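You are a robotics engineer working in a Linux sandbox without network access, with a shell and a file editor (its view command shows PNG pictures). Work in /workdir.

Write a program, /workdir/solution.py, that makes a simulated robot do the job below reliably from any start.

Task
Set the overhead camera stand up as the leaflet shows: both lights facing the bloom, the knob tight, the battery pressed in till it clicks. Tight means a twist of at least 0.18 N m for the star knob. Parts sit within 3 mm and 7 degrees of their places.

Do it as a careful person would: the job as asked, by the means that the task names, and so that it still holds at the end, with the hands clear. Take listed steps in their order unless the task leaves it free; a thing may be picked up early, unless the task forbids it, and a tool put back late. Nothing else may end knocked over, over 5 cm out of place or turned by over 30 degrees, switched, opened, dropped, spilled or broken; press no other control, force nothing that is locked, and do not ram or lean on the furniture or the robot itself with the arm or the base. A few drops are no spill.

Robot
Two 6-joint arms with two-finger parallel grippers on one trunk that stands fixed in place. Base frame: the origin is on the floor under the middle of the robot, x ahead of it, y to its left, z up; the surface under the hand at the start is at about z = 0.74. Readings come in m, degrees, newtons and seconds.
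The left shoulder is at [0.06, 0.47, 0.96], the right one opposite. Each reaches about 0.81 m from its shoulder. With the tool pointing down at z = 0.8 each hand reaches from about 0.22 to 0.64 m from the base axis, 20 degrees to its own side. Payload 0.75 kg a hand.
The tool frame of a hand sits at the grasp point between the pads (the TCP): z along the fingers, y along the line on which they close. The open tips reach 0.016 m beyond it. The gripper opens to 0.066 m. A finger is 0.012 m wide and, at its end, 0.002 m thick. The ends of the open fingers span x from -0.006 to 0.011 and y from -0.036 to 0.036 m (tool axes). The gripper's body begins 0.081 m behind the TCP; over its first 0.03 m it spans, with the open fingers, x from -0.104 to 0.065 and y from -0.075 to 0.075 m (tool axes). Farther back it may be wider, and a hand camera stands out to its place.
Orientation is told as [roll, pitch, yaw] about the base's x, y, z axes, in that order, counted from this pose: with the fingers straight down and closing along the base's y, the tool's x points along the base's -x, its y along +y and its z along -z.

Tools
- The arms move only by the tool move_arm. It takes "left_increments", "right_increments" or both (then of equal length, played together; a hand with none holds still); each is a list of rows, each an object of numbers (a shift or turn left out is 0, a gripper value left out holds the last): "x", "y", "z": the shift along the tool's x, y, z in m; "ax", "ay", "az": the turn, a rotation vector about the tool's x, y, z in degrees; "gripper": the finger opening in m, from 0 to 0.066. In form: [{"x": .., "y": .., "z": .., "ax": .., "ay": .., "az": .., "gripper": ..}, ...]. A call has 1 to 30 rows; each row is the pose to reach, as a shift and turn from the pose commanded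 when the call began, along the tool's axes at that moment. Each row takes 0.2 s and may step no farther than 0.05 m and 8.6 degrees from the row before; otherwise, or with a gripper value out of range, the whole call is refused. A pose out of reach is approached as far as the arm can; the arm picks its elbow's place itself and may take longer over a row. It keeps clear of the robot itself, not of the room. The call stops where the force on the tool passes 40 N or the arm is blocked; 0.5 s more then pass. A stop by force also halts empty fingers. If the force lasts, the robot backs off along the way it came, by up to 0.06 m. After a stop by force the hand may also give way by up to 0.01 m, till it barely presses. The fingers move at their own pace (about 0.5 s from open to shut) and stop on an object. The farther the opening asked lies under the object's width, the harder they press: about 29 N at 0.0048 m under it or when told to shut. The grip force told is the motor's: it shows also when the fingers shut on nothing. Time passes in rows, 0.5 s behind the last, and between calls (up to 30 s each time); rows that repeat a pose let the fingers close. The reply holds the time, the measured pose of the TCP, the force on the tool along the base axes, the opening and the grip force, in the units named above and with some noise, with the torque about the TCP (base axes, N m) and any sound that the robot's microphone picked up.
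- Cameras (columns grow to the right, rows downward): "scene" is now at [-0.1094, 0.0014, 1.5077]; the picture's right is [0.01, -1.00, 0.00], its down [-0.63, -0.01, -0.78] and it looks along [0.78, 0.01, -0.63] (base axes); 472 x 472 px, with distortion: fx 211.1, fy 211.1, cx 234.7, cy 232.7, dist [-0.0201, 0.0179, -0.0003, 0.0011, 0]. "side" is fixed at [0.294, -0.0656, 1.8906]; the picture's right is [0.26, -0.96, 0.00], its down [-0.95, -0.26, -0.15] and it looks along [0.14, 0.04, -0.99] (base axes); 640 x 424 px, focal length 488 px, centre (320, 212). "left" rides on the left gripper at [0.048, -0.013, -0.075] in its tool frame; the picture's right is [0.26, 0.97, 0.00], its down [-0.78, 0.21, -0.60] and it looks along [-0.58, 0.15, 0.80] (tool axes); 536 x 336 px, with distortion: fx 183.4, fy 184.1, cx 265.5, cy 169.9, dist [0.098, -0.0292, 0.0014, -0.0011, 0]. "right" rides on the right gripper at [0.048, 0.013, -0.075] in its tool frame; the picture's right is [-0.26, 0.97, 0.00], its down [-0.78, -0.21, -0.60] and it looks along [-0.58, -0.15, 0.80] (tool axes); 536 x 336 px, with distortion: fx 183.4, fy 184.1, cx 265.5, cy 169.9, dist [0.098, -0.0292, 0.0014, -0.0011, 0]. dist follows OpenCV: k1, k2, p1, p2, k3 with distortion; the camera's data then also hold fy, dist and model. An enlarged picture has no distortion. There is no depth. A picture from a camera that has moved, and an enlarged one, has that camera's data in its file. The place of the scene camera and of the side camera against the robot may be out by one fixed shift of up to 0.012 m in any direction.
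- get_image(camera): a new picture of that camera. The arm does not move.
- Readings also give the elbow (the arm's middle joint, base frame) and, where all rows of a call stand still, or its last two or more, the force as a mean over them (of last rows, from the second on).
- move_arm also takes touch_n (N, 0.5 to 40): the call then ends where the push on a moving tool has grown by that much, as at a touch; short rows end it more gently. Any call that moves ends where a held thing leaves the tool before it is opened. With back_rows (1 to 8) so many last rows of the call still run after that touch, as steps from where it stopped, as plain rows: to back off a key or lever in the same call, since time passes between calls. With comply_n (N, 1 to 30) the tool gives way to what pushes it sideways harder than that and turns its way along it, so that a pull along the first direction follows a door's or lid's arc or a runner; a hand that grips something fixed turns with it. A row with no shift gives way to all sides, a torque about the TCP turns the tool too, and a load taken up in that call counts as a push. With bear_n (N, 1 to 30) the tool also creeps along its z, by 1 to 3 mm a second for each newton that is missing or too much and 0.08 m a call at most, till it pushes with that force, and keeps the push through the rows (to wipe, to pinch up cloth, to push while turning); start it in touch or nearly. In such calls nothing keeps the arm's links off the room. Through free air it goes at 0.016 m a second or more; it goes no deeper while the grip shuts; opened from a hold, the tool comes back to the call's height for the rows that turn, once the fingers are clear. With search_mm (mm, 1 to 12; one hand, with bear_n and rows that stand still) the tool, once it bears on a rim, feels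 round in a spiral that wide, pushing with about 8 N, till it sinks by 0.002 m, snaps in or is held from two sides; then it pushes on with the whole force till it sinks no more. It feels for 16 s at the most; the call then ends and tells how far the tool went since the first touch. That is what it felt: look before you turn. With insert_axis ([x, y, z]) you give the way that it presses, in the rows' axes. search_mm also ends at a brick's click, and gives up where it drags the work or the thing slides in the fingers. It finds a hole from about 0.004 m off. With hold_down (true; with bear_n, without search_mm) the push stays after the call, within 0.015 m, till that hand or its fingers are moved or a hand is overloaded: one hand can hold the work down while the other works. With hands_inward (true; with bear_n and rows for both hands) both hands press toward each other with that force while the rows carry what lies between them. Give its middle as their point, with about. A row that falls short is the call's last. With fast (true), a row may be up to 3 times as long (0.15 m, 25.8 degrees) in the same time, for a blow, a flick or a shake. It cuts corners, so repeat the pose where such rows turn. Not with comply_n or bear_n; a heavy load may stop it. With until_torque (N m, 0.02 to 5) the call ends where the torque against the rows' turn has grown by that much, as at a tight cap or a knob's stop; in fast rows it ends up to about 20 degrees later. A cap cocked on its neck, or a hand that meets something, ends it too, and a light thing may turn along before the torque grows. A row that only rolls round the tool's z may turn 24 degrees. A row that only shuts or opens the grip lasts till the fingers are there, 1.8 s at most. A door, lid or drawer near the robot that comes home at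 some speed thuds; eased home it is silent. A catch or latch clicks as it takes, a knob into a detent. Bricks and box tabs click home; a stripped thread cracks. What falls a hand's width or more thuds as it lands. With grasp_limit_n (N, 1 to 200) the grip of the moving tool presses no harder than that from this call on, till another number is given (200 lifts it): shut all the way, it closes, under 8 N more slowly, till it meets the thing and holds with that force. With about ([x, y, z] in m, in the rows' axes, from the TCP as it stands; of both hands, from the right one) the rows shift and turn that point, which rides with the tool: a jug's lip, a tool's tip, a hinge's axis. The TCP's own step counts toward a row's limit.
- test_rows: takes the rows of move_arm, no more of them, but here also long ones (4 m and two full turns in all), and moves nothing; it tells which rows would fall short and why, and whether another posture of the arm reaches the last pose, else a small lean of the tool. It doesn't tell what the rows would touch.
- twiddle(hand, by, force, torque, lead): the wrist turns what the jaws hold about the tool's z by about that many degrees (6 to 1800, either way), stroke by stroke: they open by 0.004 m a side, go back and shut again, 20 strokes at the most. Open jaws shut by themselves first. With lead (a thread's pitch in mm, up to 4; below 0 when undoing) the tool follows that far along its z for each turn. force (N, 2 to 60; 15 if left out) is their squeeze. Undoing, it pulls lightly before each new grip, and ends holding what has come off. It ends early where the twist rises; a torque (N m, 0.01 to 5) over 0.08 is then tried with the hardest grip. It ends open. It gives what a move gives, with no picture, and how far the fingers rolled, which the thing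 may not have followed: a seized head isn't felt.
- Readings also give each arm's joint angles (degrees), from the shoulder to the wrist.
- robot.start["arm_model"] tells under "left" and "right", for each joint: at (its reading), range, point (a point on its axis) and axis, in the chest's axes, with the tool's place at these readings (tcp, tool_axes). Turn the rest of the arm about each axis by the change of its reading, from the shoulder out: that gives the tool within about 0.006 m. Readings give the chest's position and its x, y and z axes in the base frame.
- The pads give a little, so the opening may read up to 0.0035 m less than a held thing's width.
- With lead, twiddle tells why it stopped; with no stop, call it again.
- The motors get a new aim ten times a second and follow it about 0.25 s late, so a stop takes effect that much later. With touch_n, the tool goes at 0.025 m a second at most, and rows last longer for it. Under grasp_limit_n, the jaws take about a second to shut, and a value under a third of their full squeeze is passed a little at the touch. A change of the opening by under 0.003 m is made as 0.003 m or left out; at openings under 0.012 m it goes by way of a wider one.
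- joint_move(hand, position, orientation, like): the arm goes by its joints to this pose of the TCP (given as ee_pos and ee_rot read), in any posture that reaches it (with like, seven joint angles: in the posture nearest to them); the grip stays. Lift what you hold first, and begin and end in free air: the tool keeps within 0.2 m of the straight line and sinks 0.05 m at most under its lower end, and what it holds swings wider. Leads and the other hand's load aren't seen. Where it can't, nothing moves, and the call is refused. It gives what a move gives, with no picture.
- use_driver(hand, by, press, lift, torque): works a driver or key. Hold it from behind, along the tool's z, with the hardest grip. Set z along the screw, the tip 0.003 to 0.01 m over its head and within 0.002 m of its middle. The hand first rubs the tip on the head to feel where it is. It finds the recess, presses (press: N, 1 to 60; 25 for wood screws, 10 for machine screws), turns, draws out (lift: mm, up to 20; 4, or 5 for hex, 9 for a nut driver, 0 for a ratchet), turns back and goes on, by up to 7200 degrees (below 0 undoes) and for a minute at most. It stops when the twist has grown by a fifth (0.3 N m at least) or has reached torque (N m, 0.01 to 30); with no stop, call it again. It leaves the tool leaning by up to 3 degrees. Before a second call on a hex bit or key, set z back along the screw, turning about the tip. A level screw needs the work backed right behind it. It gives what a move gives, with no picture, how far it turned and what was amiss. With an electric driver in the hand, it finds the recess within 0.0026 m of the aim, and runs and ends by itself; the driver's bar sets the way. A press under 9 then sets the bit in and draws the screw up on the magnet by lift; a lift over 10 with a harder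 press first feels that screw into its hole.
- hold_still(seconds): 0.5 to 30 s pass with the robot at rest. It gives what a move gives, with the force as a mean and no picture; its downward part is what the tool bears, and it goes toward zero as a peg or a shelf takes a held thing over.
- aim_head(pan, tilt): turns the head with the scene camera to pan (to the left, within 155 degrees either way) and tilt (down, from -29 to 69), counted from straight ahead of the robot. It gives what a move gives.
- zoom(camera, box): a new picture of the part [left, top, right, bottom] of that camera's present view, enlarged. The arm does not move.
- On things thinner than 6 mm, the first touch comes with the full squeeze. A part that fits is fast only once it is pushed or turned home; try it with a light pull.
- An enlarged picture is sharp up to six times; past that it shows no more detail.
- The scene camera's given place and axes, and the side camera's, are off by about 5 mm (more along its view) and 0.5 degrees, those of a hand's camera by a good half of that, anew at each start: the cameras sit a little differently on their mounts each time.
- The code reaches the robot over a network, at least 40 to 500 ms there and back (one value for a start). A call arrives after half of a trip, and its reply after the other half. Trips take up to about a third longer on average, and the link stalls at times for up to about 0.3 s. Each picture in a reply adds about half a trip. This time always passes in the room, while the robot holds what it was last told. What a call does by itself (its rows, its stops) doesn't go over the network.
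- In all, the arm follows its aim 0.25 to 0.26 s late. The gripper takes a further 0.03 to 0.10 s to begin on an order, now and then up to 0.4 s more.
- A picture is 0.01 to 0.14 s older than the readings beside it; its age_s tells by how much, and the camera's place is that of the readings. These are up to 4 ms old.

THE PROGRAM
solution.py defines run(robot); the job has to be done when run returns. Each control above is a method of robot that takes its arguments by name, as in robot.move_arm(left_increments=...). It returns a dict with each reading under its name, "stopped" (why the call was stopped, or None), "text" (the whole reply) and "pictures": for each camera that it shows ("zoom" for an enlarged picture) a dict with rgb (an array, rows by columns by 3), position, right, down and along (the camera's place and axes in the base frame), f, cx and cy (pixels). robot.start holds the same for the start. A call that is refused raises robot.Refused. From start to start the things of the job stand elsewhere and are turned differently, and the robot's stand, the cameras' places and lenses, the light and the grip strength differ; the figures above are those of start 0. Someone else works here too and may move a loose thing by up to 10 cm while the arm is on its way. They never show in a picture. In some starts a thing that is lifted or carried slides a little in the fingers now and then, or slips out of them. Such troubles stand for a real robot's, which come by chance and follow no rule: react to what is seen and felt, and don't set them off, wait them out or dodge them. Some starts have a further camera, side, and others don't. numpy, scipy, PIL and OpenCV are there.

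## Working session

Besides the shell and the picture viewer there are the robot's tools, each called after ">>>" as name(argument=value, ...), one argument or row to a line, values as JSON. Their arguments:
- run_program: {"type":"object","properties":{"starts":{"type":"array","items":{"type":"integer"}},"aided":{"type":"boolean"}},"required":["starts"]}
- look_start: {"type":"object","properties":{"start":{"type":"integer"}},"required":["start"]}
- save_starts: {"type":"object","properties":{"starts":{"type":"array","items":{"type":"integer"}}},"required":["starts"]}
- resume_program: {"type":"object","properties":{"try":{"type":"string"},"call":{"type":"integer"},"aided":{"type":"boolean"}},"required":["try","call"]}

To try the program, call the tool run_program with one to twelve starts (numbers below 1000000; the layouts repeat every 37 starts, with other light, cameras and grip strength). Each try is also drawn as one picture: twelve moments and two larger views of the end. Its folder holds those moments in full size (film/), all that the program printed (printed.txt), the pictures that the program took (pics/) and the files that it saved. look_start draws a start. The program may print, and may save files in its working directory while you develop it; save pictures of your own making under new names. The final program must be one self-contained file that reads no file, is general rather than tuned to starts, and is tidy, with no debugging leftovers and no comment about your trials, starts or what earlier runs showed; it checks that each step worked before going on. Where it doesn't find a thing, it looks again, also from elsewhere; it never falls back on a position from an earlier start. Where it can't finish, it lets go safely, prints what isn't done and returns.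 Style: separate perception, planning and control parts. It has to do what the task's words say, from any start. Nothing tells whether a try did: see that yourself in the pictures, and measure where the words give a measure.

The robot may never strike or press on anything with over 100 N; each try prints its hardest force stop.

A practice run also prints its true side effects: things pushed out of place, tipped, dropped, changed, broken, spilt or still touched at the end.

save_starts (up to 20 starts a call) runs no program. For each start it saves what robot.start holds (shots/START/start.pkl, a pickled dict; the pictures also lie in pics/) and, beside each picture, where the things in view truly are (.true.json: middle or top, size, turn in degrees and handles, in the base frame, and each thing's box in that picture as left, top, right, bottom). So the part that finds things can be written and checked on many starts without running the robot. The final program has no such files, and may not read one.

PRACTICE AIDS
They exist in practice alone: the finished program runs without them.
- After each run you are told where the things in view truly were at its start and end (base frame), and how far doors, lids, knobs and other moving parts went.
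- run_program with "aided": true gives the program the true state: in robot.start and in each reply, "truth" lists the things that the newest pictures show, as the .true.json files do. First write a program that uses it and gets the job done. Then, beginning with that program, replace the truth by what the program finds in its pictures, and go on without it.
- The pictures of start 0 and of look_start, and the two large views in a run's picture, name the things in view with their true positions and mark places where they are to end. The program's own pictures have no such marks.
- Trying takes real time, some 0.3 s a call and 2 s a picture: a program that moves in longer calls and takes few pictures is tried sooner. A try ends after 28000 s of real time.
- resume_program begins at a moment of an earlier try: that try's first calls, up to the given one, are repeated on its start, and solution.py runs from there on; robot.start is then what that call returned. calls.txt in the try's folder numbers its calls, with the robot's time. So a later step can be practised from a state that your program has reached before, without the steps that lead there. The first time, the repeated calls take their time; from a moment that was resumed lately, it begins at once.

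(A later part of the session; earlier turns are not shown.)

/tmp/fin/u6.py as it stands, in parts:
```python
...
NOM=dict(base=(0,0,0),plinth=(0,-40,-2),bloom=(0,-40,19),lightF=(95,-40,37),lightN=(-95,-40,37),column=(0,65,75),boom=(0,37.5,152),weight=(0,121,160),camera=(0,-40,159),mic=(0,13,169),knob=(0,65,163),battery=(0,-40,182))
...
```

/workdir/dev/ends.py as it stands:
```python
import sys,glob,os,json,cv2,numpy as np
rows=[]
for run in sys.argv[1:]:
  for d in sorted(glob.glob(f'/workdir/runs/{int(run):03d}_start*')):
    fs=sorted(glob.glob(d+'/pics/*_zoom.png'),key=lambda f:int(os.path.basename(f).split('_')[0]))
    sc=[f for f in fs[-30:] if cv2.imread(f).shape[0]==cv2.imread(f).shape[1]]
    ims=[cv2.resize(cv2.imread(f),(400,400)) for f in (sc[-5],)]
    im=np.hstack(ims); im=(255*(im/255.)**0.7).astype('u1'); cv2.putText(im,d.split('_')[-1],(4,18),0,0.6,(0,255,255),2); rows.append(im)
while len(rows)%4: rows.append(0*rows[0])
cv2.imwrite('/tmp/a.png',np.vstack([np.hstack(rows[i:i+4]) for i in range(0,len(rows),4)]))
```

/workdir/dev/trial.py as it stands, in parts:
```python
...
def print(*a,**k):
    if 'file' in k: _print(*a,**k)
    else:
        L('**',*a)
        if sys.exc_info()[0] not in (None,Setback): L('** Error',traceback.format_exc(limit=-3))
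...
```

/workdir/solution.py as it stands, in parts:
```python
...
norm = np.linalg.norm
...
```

>>> run_program(
  starts=[434,435,436,437,438,439,440,441,442,443],
)

```text
start 434: the program ran to its end; ended at 1526 s after 871 calls; force stops 0; side effects: none; picture: runs/091_start434/film.png
truly, at the start (base frame, m): camera stand base middle [0.509, -0.011, 0.762], turned -76.0 degrees; turntable plinth middle [0.362, 0.273, 0.768], turned -86.0 degrees; sample bloom middle [0.357, 0.358, 0.769], turned -86.0 degrees; mini panel light middle [0.513, -0.471, 0.748], turned -57.0 degrees; mini panel light middle [0.406, -0.468, 0.748], turned 18.0 degrees; square column middle [0.539, 0.319, 0.845], turned -86.0 degrees; boom arm middle [0.449, 0.434, 0.772], turned -86.0 degrees; counterweight middle [0.62, 0.31, 0.757], turned -86.0 degrees; cube camera middle [0.281, -0.353, 0.758], turned 93.0 degrees; microphone middle [0.402, -0.434, 0.75], turned -82.0 degrees; star knob middle [0.454, 0.378, 0.771], turned 19.0 degrees; camera battery middle [0.472, -0.27, 0.765], turned 100.0 degrees; camera gear board middle [0.465, -0.291, 0.753], turned -89.0 degrees; camera stand leaflet middle [0.768, -0.258, 0.873], turned -83.0 degrees; blue linen napkin middle [0.627, -0.56, 0.76], its own corners [[0.614, -0.562, 0.741], [0.555, -0.616, 0.741], [0.644, -0.592, 0.787], [0.743, -0.537, 0.741]], 16% lying open; stand parts board middle [0.457, 0.354, 0.764], turned -86.0 degrees
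truly, at the end (base frame, m): camera stand base middle [0.367, -0.015, 0.762], turned -7.0 degrees; turntable plinth middle [0.361, -0.054, 0.76], turned -42.0 degrees; sample bloom middle [0.361, -0.054, 0.781], turned 3.0 degrees; mini panel light middle [0.456, -0.066, 0.799], turned 173.0 degrees; mini panel light middle [0.267, -0.043, 0.799], turned -7.0 degrees; square column middle [0.375, 0.049, 0.837], turned -97.0 degrees; boom arm middle [0.371, 0.022, 0.914], turned -8.0 degrees; counterweight middle [0.383, 0.105, 0.922], turned -61.0 degrees; cube camera middle [0.36, -0.055, 0.921], turned -7.0 degrees; microphone middle [0.367, -0.002, 0.931], turned 169.0 degrees; star knob middle [0.375, 0.049, 0.925], turned 64.0 degrees; camera battery middle [0.36, -0.055, 0.943], turned 173.0 degrees
The stand is set up.

start 435: the program ran to its end; ended at 1873 s after 1029 calls; force stops 0; side effects: none; picture: runs/091_start435/film.png
truly, at the start (base frame, m): camera stand base middle [0.478, 0.019, 0.762], turned -177.0 degrees; turntable plinth middle [0.305, 0.265, 0.768], turned -90.0 degrees; sample bloom middle [0.305, 0.35, 0.769], turned -90.0 degrees; mini panel light middle [0.501, -0.362, 0.766], turned -92.0 degrees; mini panel light middle [0.313, -0.459, 0.748], turned -153.0 degrees; square column middle [0.485, 0.3, 0.845], turned -90.0 degrees; boom arm middle [0.377, 0.457, 0.772], turned -88.0 degrees; counterweight middle [0.543, 0.365, 0.768], turned -101.0 degrees; cube camera middle [0.407, -0.455, 0.763], turned -105.0 degrees; microphone middle [0.276, -0.193, 0.75], turned 19.0 degrees; star knob middle [0.385, 0.345, 0.771], turned -90.0 degrees; camera battery middle [0.45, -0.342, 0.765], turned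 -66.0 degrees; camera gear board middle [0.445, -0.257, 0.753], turned -91.0 degrees; stand parts board middle [0.405, 0.34, 0.764], turned -90.0 degrees
truly, at the end (base frame, m): camera stand base middle [0.371, 0.027, 0.762], turned -29.0 degrees; turntable plinth middle [0.351, -0.007, 0.76], turned -32.0 degrees; sample bloom middle [0.351, -0.007, 0.781], turned -57.0 degrees; mini panel light middle [0.268, 0.038, 0.799], turned -29.0 degrees; mini panel light middle [0.434, -0.054, 0.799], turned 151.0 degrees; square column middle [0.402, 0.084, 0.837], turned -118.0 degrees; boom arm middle [0.389, 0.06, 0.914], turned -30.0 degrees; counterweight middle [0.43, 0.133, 0.922], turned -119.0 degrees; cube camera middle [0.35, -0.008, 0.92], turned -28.0 degrees; microphone middle [0.376, 0.038, 0.931], turned 90.0 degrees; star knob middle [0.402, 0.084, 0.925], turned -20.0 degrees; camera battery middle [0.35, -0.008, 0.943], turned 152.0 degrees
The stand is set up.

start 436: the program ran to its end; ended at 1914 s after 1026 calls; force stops 0; side effects: none; picture: runs/091_start436/film.png
truly, at the start (base frame, m): camera stand base middle [0.464, -0.067, 0.762], turned 18.0 degrees; turntable plinth middle [0.305, 0.165, 0.768], turned -90.0 degrees; sample bloom middle [0.305, 0.25, 0.769], turned -90.0 degrees; mini panel light middle [0.475, -0.34, 0.791], turned -90.0 degrees; mini panel light middle [0.508, -0.624, 0.763], turned 142.0 degrees; square column middle [0.485, 0.2, 0.845], turned -90.0 degrees; boom arm middle [0.403, 0.32, 0.772], turned -90.0 degrees; counterweight middle [0.358, 0.389, 0.75], turned -152.0 degrees; cube camera middle [0.34, -0.345, 0.767], turned -90.0 degrees; microphone middle [0.411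, -0.556, 0.751], turned -46.0 degrees; star knob middle [0.541, 0.164, 0.771], turned -174.0 degrees; camera battery middle [0.308, -0.566, 0.747], turned 1.0 degrees; camera gear board middle [0.405, -0.4, 0.753], turned -90.0 degrees; stand parts board middle [0.405, 0.24, 0.764], turned -90.0 degrees; blue linen napkin middle [0.577, -0.66, 0.76], its own corners [[0.561, -0.663, 0.741], [0.506, -0.72, 0.741], [0.592, -0.692, 0.786], [0.693, -0.637, 0.741]], 16% lying open; camera stand leaflet middle [0.761, -0.328, 0.873], turned -99.0 degrees
truly, at the end (base frame, m): camera stand base middle [0.344, -0.022, 0.762], turned -3.0 degrees; turntable plinth middle [0.342, -0.061, 0.76], turned -57.0 degrees; sample bloom middle [0.342, -0.061, 0.781], turned 26.0 degrees; mini panel light middle [0.437, -0.067, 0.799], turned 177.0 degrees; mini panel light middle [0.247, -0.057, 0.799], turned -3.0 degrees; square column middle [0.348, 0.042, 0.837], turned -3.0 degrees; boom arm middle [0.346, 0.015, 0.914], turned -3.0 degrees; counterweight middle [0.351, 0.099, 0.922], turned -129.0 degrees; cube camera middle [0.341, -0.063, 0.92], turned -3.0 degrees; microphone middle [0.345, -0.01, 0.931], turned 79.0 degrees; star knob middle [0.348, 0.042, 0.925], turned -110.0 degrees; camera battery middle [0.341, -0.063, 0.943], turned 177.0 degrees; camera gear board middle [0.405, -0.4, 0.753], turned -90.0 degrees
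Setback: the microphone or its place does not show.
The stand is set up.

start 437: the program ran to its end; ended at 1542 s after 868 calls; force stops 0; side effects: none; picture: runs/091_start437/film.png
truly, at the start (base frame, m): camera stand base middle [0.533, 0.015, 0.762], turned -11.0 degrees; turntable plinth middle [0.361, 0.401, 0.768], turned 89.0 degrees; sample bloom middle [0.396, 0.335, 0.769], turned -74.0 degrees; mini panel light middle [0.587, -0.234, 0.791], turned -90.0 degrees; mini panel light middle [0.387, -0.46, 0.748], turned 156.0 degrees; square column middle [0.583, 0.337, 0.845], turned -74.0 degrees; boom arm middle [0.462, 0.45, 0.772], turned 33.0 degrees; counterweight middle [0.523, 0.247, 0.768], turned 40.0 degrees; cube camera middle [0.452, -0.238, 0.767], turned -90.0 degrees; microphone middle [0.521, -0.459, 0.75], turned -147.0 degrees; star knob middle [0.627, 0.465, 0.755], turned 121.0 degrees; camera battery middle [0.341, -0.266, 0.747], turned -95.0 degrees; camera gear board middle [0.517, -0.293, 0.753], turned -90.0 degrees
truly, at the end (base frame, m): camera stand base middle [0.391, -0.012, 0.761], turned -1.0 degrees; turntable plinth middle [0.39, -0.051, 0.759], turned -106.0 degrees; sample bloom middle [0.39, -0.051, 0.78], turned -45.0 degrees; mini panel light middle [0.485, -0.053, 0.799], turned 179.0 degrees; mini panel light middle [0.295, -0.05, 0.797], turned -1.0 degrees; square column middle [0.391, 0.053, 0.836], turned -91.0 degrees; boom arm middle [0.39, 0.025, 0.913], turned -2.0 degrees; counterweight middle [0.392, 0.108, 0.922], turned 21.0 degrees; cube camera middle [0.387, -0.053, 0.919], turned -1.0 degrees; microphone middle [0.389, 0.0, 0.929], turned 66.0 degrees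; star knob middle [0.39, 0.052, 0.924], turned 68.0 degrees; camera battery middle [0.386, -0.054, 0.941], turned -1.0 degrees
Setback: the light is not where it was.
The stand is set up.

start 438: the program ran to its end; ended at 1592 s after 898 calls; force stops 0; side effects: none; picture: runs/091_start438/film.png
truly, at the start (base frame, m): camera stand base middle [0.518, -0.011, 0.762], turned 33.0 degrees; turntable plinth middle [0.352, 0.226, 0.768], turned -89.0 degrees; sample bloom middle [0.35, 0.311, 0.769], turned -89.0 degrees; mini panel light middle [0.348, -0.339, 0.781], turned 136.0 degrees; mini panel light middle [0.406, -0.269, 0.774], turned 32.0 degrees; square column middle [0.531, 0.264, 0.845], turned -89.0 degrees; boom arm middle [0.425, 0.387, 0.772], turned -93.0 degrees; counterweight middle [0.427, 0.227, 0.768], turned -89.0 degrees; cube camera middle [0.499, -0.465, 0.764], turned -70.0 degrees; microphone middle [0.351, -0.482, 0.751], turned -97.0 degrees; star knob middle [0.41, 0.304, 0.771], turned 10.0 degrees; camera battery middle [0.381, -0.283, 0.765], turned 132.0 degrees; camera gear board middle [0.462, -0.318, 0.753], turned -87.0 degrees; stand parts board middle [0.45, 0.302, 0.764], turned -89.0 degrees
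truly, at the end (base frame, m): camera stand base middle [0.354, -0.027, 0.762], turned -2.0 degrees; turntable plinth middle [0.352, -0.066, 0.76], turned -178.0 degrees; sample bloom middle [0.352, -0.066, 0.781], turned -12.0 degrees; mini panel light middle [0.447, -0.071, 0.799], turned 178.0 degrees; mini panel light middle [0.258, -0.062, 0.799], turned -3.0 degrees; square column middle [0.357, 0.038, 0.837], turned -2.0 degrees; boom arm middle [0.356, 0.011, 0.914], turned -3.0 degrees; counterweight middle [0.359, 0.094, 0.922], turned -98.0 degrees; cube camera middle [0.352, -0.068, 0.92], turned -2.0 degrees; microphone middle [0.355, -0.014, 0.931], turned 29.0 degrees; star knob middle [0.357, 0.038, 0.925], turned 67.0 degrees; camera battery middle [0.352, -0.068, 0.943], turned 178.0 degrees
The stand is set up.

start 439: the program ran to its end; ended at 1675 s after 885 calls; force stops 0; side effects: none; picture: runs/091_start439/film.png
truly, at the start (base frame, m): camera stand base middle [0.524, 0.017, 0.762], turned 16.0 degrees; turntable plinth middle [0.343, 0.318, 0.768], turned -94.0 degrees; sample bloom middle [0.35, 0.403, 0.769], turned -94.0 degrees; mini panel light middle [0.525, -0.19, 0.791], turned -90.0 degrees; mini panel light middle [0.466, -0.407, 0.755], turned 90.0 degrees; square column middle [0.525, 0.339, 0.845], turned -94.0 degrees; boom arm middle [0.452, 0.465, 0.772], turned -94.0 degrees; counterweight middle [0.613, 0.379, 0.757], turned 85.0 degrees; cube camera middle [0.319, -0.402, 0.763], turned -11.0 degrees; microphone middle [0.393, -0.393, 0.75], turned 62.0 degrees; star knob middle [0.429, 0.392, 0.771], turned -94.0 degrees; camera battery middle [0.342, -0.232, 0.765], turned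 -137.0 degrees; camera gear board middle [0.455, -0.25, 0.753], turned -90.0 degrees; stand parts board middle [0.449, 0.385, 0.764], turned -94.0 degrees
truly, at the end (base frame, m): camera stand base middle [0.365, -0.006, 0.762], turned -8.0 degrees; turntable plinth middle [0.359, -0.046, 0.76], turned 17.0 degrees; sample bloom middle [0.359, -0.046, 0.781], turned -36.0 degrees; mini panel light middle [0.453, -0.059, 0.799], turned 172.0 degrees; mini panel light middle [0.265, -0.033, 0.799], turned -8.0 degrees; square column middle [0.373, 0.058, 0.837], turned 173.0 degrees; boom arm middle [0.37, 0.031, 0.914], turned -7.0 degrees; counterweight middle [0.381, 0.114, 0.922], turned 75.0 degrees; cube camera middle [0.359, -0.046, 0.921], turned 172.0 degrees; microphone middle [0.366, 0.006, 0.931], turned 81.0 degrees; star knob middle [0.373, 0.058, 0.925], turned -58.0 degrees; camera battery middle [0.359, -0.046, 0.943], turned 173.0 degrees
The stand is set up.

start 440: the program ran to its end; ended at 1613 s after 889 calls; force stops 0; side effects: none; picture: runs/091_start440/film.png
truly, at the start (base frame, m): camera stand base middle [0.556, 0.058, 0.762], turned 48.0 degrees; turntable plinth middle [0.405, 0.315, 0.768], turned -90.0 degrees; sample bloom middle [0.405, 0.4, 0.769], turned -90.0 degrees; mini panel light middle [0.618, -0.186, 0.791], turned -92.0 degrees; mini panel light middle [0.35, -0.368, 0.748], turned -103.0 degrees; square column middle [0.585, 0.35, 0.845], turned -90.0 degrees; boom arm middle [0.502, 0.47, 0.772], turned -90.0 degrees; counterweight middle [0.483, 0.36, 0.768], turned 38.0 degrees; cube camera middle [0.617, -0.385, 0.764], turned 92.0 degrees; microphone middle [0.544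, -0.373, 0.75], turned 75.0 degrees; star knob middle [0.456, 0.532, 0.753], turned -7.0 degrees; camera battery middle [0.452, -0.269, 0.765], turned -89.0 degrees; stand parts board middle [0.505, 0.39, 0.764], turned -90.0 degrees
truly, at the end (base frame, m): camera stand base middle [0.395, 0.001, 0.761], turned 2.0 degrees; turntable plinth middle [0.397, -0.039, 0.759], turned -69.0 degrees; sample bloom middle [0.397, -0.039, 0.78], turned -44.0 degrees; mini panel light middle [0.491, -0.035, 0.799], turned -178.0 degrees; mini panel light middle [0.302, -0.043, 0.797], turned 2.0 degrees; square column middle [0.392, 0.065, 0.836], turned -88.0 degrees; boom arm middle [0.392, 0.038, 0.913], turned 2.0 degrees; counterweight middle [0.389, 0.12, 0.921], turned -15.0 degrees; cube camera middle [0.394, -0.039, 0.919], turned -178.0 degrees; microphone middle [0.392, 0.013, 0.93], turned 71.0 degrees; star knob middle [0.391, 0.065, 0.924], turned -44.0 degrees; camera battery middle [0.393, -0.039, 0.942], turned -178.0 degrees
The stand is set up.

start 441: the program ran to its end; ended at 1874 s after 1038 calls; force stops 0; side effects: none; picture: runs/091_start441/film.png
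truly, at the start (base frame, m): camera stand base middle [0.508, -0.004, 0.762], turned -18.0 degrees; turntable plinth middle [0.356, 0.218, 0.768], turned -82.0 degrees; sample bloom middle [0.345, 0.303, 0.769], turned -82.0 degrees; mini panel light middle [0.555, -0.247, 0.791], turned -87.0 degrees; mini panel light middle [0.292, -0.251, 0.748], turned -82.0 degrees; square column middle [0.53, 0.277, 0.845], turned -82.0 degrees; boom arm middle [0.432, 0.385, 0.772], turned -82.0 degrees; counterweight middle [0.418, 0.445, 0.75], turned -4.0 degrees; cube camera middle [0.331, -0.507, 0.763], turned -85.0 degrees; microphone middle [0.506, -0.476, 0.75], turned 95.0 degrees; star knob middle [0.462, 0.213, 0.771], turned -132.0 degrees; camera battery middle [0.585, -0.456, 0.754], turned -169.0 degrees; camera gear board middle [0.489, -0.311, 0.753], turned -87.0 degrees; stand parts board middle [0.445, 0.306, 0.764], turned -82.0 degrees
truly, at the end (base frame, m): camera stand base middle [0.368, 0.002, 0.762], turned -11.0 degrees; turntable plinth middle [0.36, -0.037, 0.76], turned -169.0 degrees; sample bloom middle [0.36, -0.037, 0.781], turned -6.0 degrees; mini panel light middle [0.453, -0.055, 0.799], turned 169.0 degrees; mini panel light middle [0.267, -0.02, 0.799], turned -11.0 degrees; square column middle [0.38, 0.066, 0.837], turned -10.0 degrees; boom arm middle [0.374, 0.039, 0.914], turned -11.0 degrees; counterweight middle [0.39, 0.121, 0.922], turned 34.0 degrees; cube camera middle [0.36, -0.038, 0.92], turned 169.0 degrees; microphone middle [0.369, 0.014, 0.931], turned 86.0 degrees; star knob middle [0.38, 0.066, 0.925], turned -62.0 degrees; camera battery middle [0.36, -0.038, 0.943], turned 169.0 degrees
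Setback: the plinth or its place does not show.
The stand is set up.

start 442: the program ran to its end; ended at 1888 s after 887 calls; force stops 0; side effects: none; picture: runs/091_start442/film.png
truly, at the start (base frame, m): camera stand base middle [0.473, -0.077, 0.762], turned -132.0 degrees; turntable plinth middle [0.325, 0.193, 0.768], turned 61.0 degrees; sample bloom middle [0.351, 0.27, 0.769], turned -87.0 degrees; mini panel light middle [0.548, -0.329, 0.791], turned -95.0 degrees; mini panel light middle [0.659, -0.503, 0.748], turned -49.0 degrees; square column middle [0.533, 0.229, 0.845], turned -87.0 degrees; boom arm middle [0.427, 0.4, 0.769], turned 133.0 degrees; counterweight middle [0.47, 0.165, 0.768], turned 10.0 degrees; cube camera middle [0.474, -0.555, 0.763], turned 12.0 degrees; microphone middle [0.311, -0.537, 0.75], turned -50.0 degrees; star knob middle [0.643, 0.335, 0.755], turned -132.0 degrees; camera battery middle [0.477, -0.292, 0.765], turned 86.0 degrees; camera gear board middle [0.474, -0.383, 0.753], turned -95.0 degrees; stand parts board middle [0.452, 0.265, 0.764], turned -87.0 degrees; camera stand leaflet middle [0.771, -0.328, 0.873], turned -85.0 degrees
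truly, at the end (base frame, m): camera stand base middle [0.37, -0.027, 0.762], turned -3.0 degrees; turntable plinth middle [0.367, -0.067, 0.76], turned 70.0 degrees; sample bloom middle [0.367, -0.067, 0.781], turned -34.0 degrees; mini panel light middle [0.463, -0.072, 0.799], turned 177.0 degrees; mini panel light middle [0.273, -0.062, 0.799], turned -2.0 degrees; square column middle [0.373, 0.037, 0.837], turned -93.0 degrees; boom arm middle [0.372, 0.01, 0.914], turned -4.0 degrees; counterweight middle [0.377, 0.094, 0.922], turned 4.0 degrees; cube camera middle [0.367, -0.067, 0.921], turned -4.0 degrees; microphone middle [0.37, -0.015, 0.931], turned 97.0 degrees; star knob middle [0.373, 0.037, 0.925], turned -50.0 degrees; camera battery middle [0.367, -0.067, 0.943], turned 177.0 degrees
The stand is set up.

start 443: the program ran to its end; ended at 2303 s after 1365 calls; force stops 0; side effects: none; picture: runs/091_start443/film.png
truly, at the start (base frame, m): camera stand base middle [0.476, -0.013, 0.762], turned -116.0 degrees; turntable plinth middle [0.315, 0.281, 0.768], turned 32.0 degrees; sample bloom middle [0.35, 0.353, 0.769], turned -96.0 degrees; mini panel light middle [0.571, -0.273, 0.791], turned -79.0 degrees; mini panel light middle [0.496, -0.506, 0.754], turned -55.0 degrees; square column middle [0.524, 0.286, 0.845], turned -96.0 degrees; boom arm middle [0.454, 0.413, 0.772], turned -96.0 degrees; counterweight middle [0.445, 0.273, 0.768], turned -142.0 degrees; cube camera middle [0.354, -0.309, 0.764], turned -125.0 degrees; microphone middle [0.386, -0.459, 0.75], turned 20.0 degrees; star knob middle [0.429, 0.34, 0.771], turned -96.0 degrees; camera battery middle [0.606, -0.4, 0.765], turned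 -30.0 degrees; camera gear board middle [0.514, -0.346, 0.753], turned -79.0 degrees
truly, at the end (base frame, m): camera stand base middle [0.361, -0.015, 0.762], turned -9.0 degrees; turntable plinth middle [0.355, -0.053, 0.76], turned 134.0 degrees; sample bloom middle [0.354, -0.054, 0.781], turned -23.0 degrees; mini panel light middle [0.448, -0.069, 0.799], turned 171.0 degrees; mini panel light middle [0.261, -0.039, 0.799], turned -9.0 degrees; square column middle [0.371, 0.049, 0.837], turned -99.0 degrees; boom arm middle [0.367, 0.022, 0.914], turned -10.0 degrees; counterweight middle [0.381, 0.105, 0.922], turned -168.0 degrees; cube camera middle [0.353, -0.054, 0.921], turned -10.0 degrees; microphone middle [0.362, -0.002, 0.931], turned 59.0 degrees; star knob middle [0.371, 0.049, 0.925], turned -61.0 degrees; camera battery middle [0.353, -0.054, 0.943], turned 170.0 degrees
Setback: the plinth does not go in.
Setback: the plinth does not go in.
The stand is set up.
```

```bash
cd /workdir && cmp solution.py dev/final_v9.py && cmp solution.py runs/091_start443/solution.py && echo "final = tested" && python3 - <<'EOF'
import re
src=open('/tmp/fin/u6.py').read()
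new='''D={
434:"367 -15 762 -7;361 -54 760 -42;361 -54 781 3;456 -66 799 173;267 -43 799 -7;375 49 837 -97;371 22 914 -8;383 105 922 -61;360 -55 921 -7;367 -2 931 169;375 49 925 64;360 -55 943 173",
435:"371 27 762 -29;351 -7 760 -32;351 -7 781 -57;434 -54 799 151;268 38 799 -29;402 84 837 -118;389 60 914 -30;430 133 922 -119;350 -8 920 -28;376 38 931 90;402 84 925 -20;350 -8 943 152",
436:"344 -22 762 -3;342 -61 760 -57;342 -61 781 26;437 -67 799 177;247 -57 799 -3;348 42 837 -3;346 15 914 -3;351 99 922 -129;341 -63 920 -3;345 -10 931 79;348 42 925 -110;341 -63 943 177",
437:"391 -12 761 -1;390 -51 759 -106;390 -51 780 -45;485 -53 799 179;295 -50 797 -1;391 53 836 -91;390 25 913 -2;392 108 922 21;387 -53 919 -1;389 0 929 66;390 52 924 68;386 -54 941 -1",
438:"354 -27 762 -2;352 -66 760 -178;352 -66 781 -12;447 -71 799 178;258 -62 799 -3;357 38 837 -2;356 11 914 -3;359 94 922 -98;352 -68 920 -2;355 -14 931 29;357 38 925 67;352 -68 943 178",
439:"365 -6 762 -8;359 -46 760 17;359 -46 781 -36;453 -59 799 172;265 -33 799 -8;373 58 837 173;370 31 914 -7;381 114 922 75;359 -46 921 172;366 6 931 81;373 58 925 -58;359 -46 943 173",
440:"395 1 761 2;397 -39 759 -69;397 -39 780 -44;491 -35 799 -178;302 -43 797 2;392 65 836 -88;392 38 913 2;389 120 921 -15;394 -39 919 -178;392 13 930 71;391 65 924 -44;393 -39 942 -178",
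441:"368 2 762 -11;360 -37 760 -169;360 -37 781 -6;453 -55 799 169;267 -20 799 -11;380 66 837 -10;374 39 914 -11;390 121 922 34;360 -38 920 169;369 14 931 86;380 66 925 -62;360 -38 943 169",
442:"370 -27 762 -3;367 -67 760 70;367 -67 781 -34;463 -72 799 177;273 -62 799 -2;373 37 837 -93;372 10 914 -4;377 94 922 4;367 -67 921 -4;370 -15 931 97;373 37 925 -50;367 -67 943 177",
443:"361 -15 762 -9;355 -53 760 134;354 -54 781 -23;448 -69 799 171;261 -39 799 -9;371 49 837 -99;367 22 914 -10;381 105 922 -168;353 -54 921 -10;362 -2 931 59;371 49 925 -61;353 -54 943 170",
}
'''
out=re.sub(r'D=\{.*?\n\}\n',new,src,flags=re.S)
out+='''    ex=v['lightF'][:3]-v['lightN'][:3]; ex/=np.linalg.norm(ex); ey=np.cross([0,0,1],ex); ey/=np.linalg.norm(ey); A=np.array([ex,ey,np.cross(ex,ey)])
    print('      in the base plate\\'s own axes (tilt %.1f deg):'%np.degrees(np.arcsin(ex[2])),f({n:np.linalg.norm(A@(v[n][:3]-v['base'][:3])-NOM[n]) for n in P}))
'''
open('/tmp/fin/u10.py','w').write(out)
EOF
python3 /tmp/fin/u10.py; python3 dev/ends.py 91; grep -nE "open\(|pickle|truth|imwrite|/workdir" solution.py | head
```

```text
final = tested
434 | on its carrier: plinth 1.3 | from base: battery 2.4 | yaw: boom 1.0 | lights [np.float64(0.0), np.float64(0.0)] | battery 22.0 | base z 762.0
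      in the base plate's own axes (tilt 0.0 deg): battery 2.4
435 | on its carrier: camera 1.4 | from base: camera 1.9 | yaw: column 1.0 | lights [np.float64(0.0), np.float64(0.0)] | battery 23.0 | base z 762.0
      in the base plate's own axes (tilt 0.0 deg): camera 1.9
436 | on its carrier: camera 1.5 | from base: camera 1.7 | yaw: lightF 0.0 | lights [np.float64(0.0), np.float64(0.0)] | battery 23.0 | base z 762.0
      in the base plate's own axes (tilt 0.0 deg): camera 1.7
437 | on its carrier: battery 1.7 | from base: battery 5.2 | yaw: boom 1.0 | lights [np.float64(0.0), np.float64(0.0)] | battery 22.0 | base z 761.0
      in the base plate's own axes (tilt 0.6 deg): battery 3.8
438 | on its carrier: camera 1.9 | from base: lightN 1.7 | yaw: lightN 1.0 | lights [np.float64(0.0), np.float64(-1.0)] | battery 23.0 | base z 762.0
      in the base plate's own axes (tilt 0.0 deg): camera 1.4
439 | on its carrier: camera 1.6 | from base: mic 1.2 | yaw: column 1.0 | lights [np.float64(0.0), np.float64(0.0)] | battery 22.0 | base z 762.0
      in the base plate's own axes (tilt 0.0 deg): battery 1.2
440 | on its carrier: weight 1.5 | from base: battery 3.5 | yaw: lightF 0.0 | lights [np.float64(0.0), np.float64(0.0)] | battery 23.0 | base z 761.0
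      in the base plate's own axes (tilt 0.6 deg): battery 2.0
441 | on its carrier: camera 1.6 | from base: mic 1.7 | yaw: column 1.0 | lights [np.float64(0.0), np.float64(0.0)] | battery 23.0 | base z 762.0
      in the base plate's own axes (tilt 0.0 deg): mic 1.6
442 | on its carrier: weight 1.1 | from base: battery 1.4 | yaw: lightN 1.0 | lights [np.float64(0.0), np.float64(1.0)] | battery 22.0 | base z 762.0
      in the base plate's own axes (tilt 0.0 deg): battery 1.3
443 | on its carrier: plinth 1.5 | from base: battery 2.1 | yaw: boom 1.0 | lights [np.float64(0.0), np.float64(0.0)] | battery 22.0 | base z 762.0
      in the base plate's own axes (tilt 0.0 deg): battery 2.0
```

View /tmp/a.png

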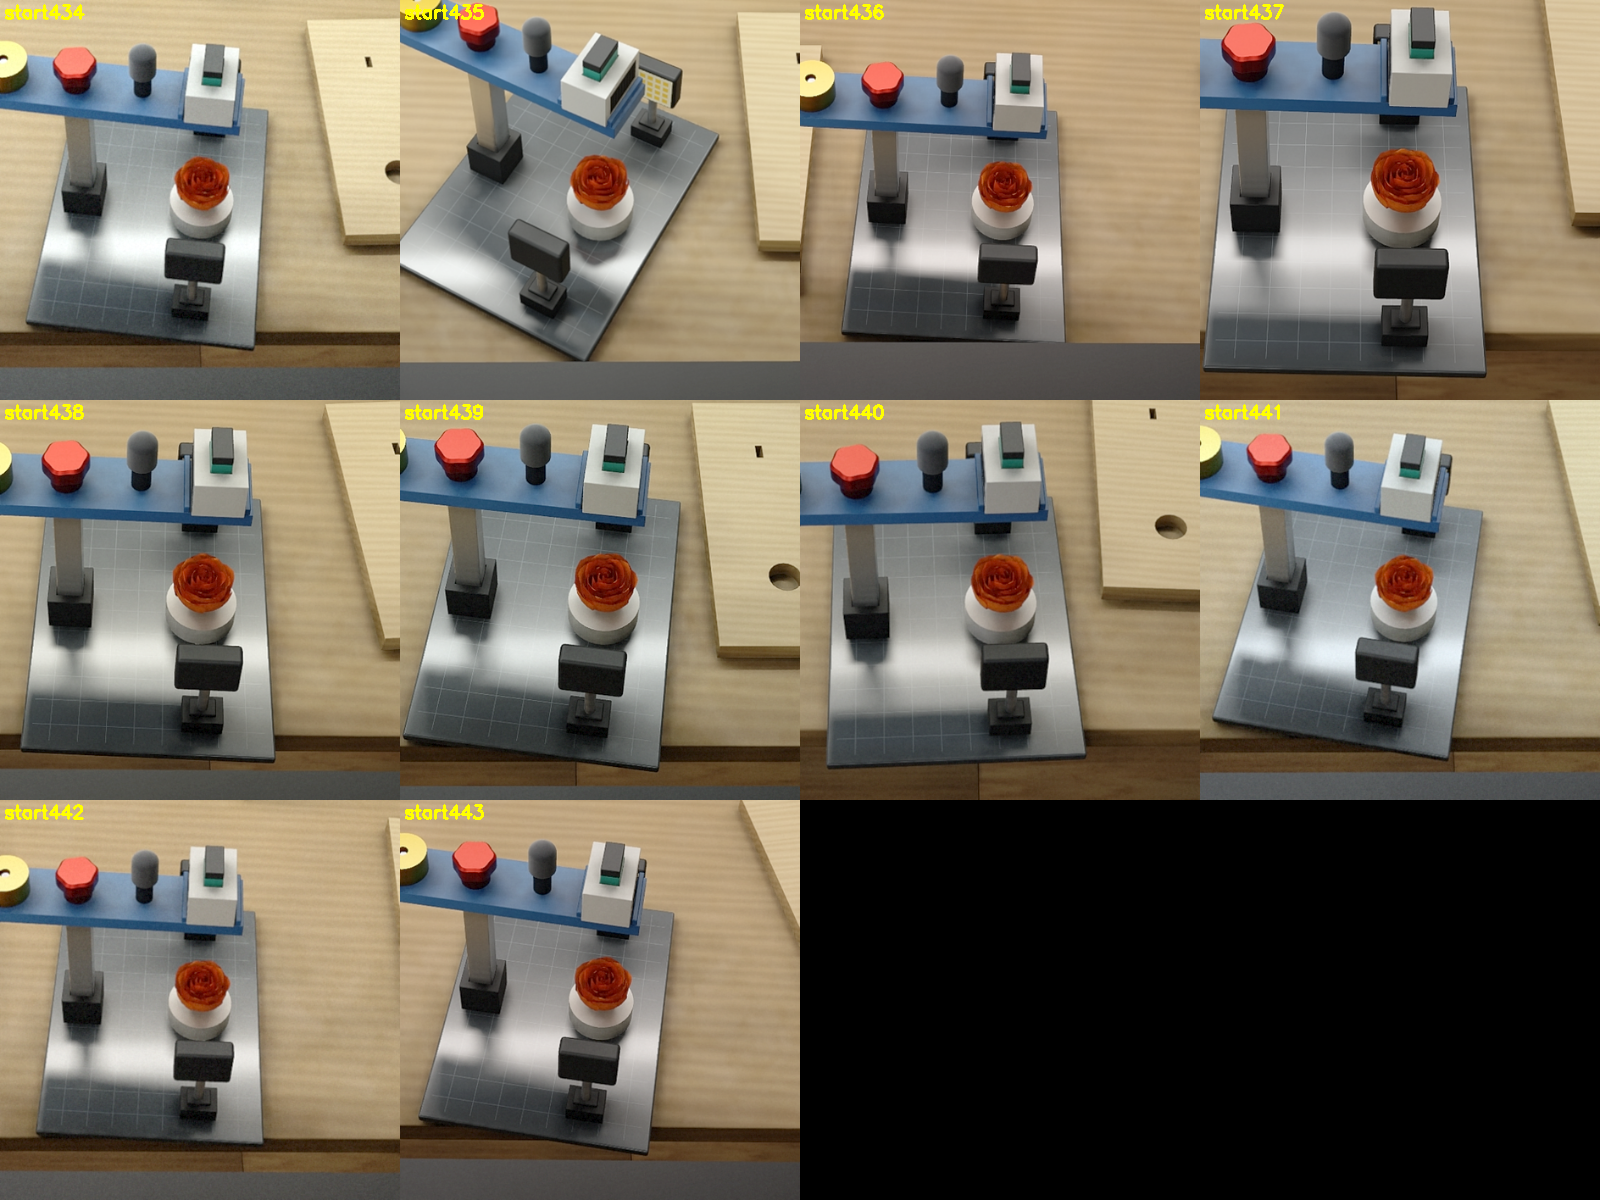

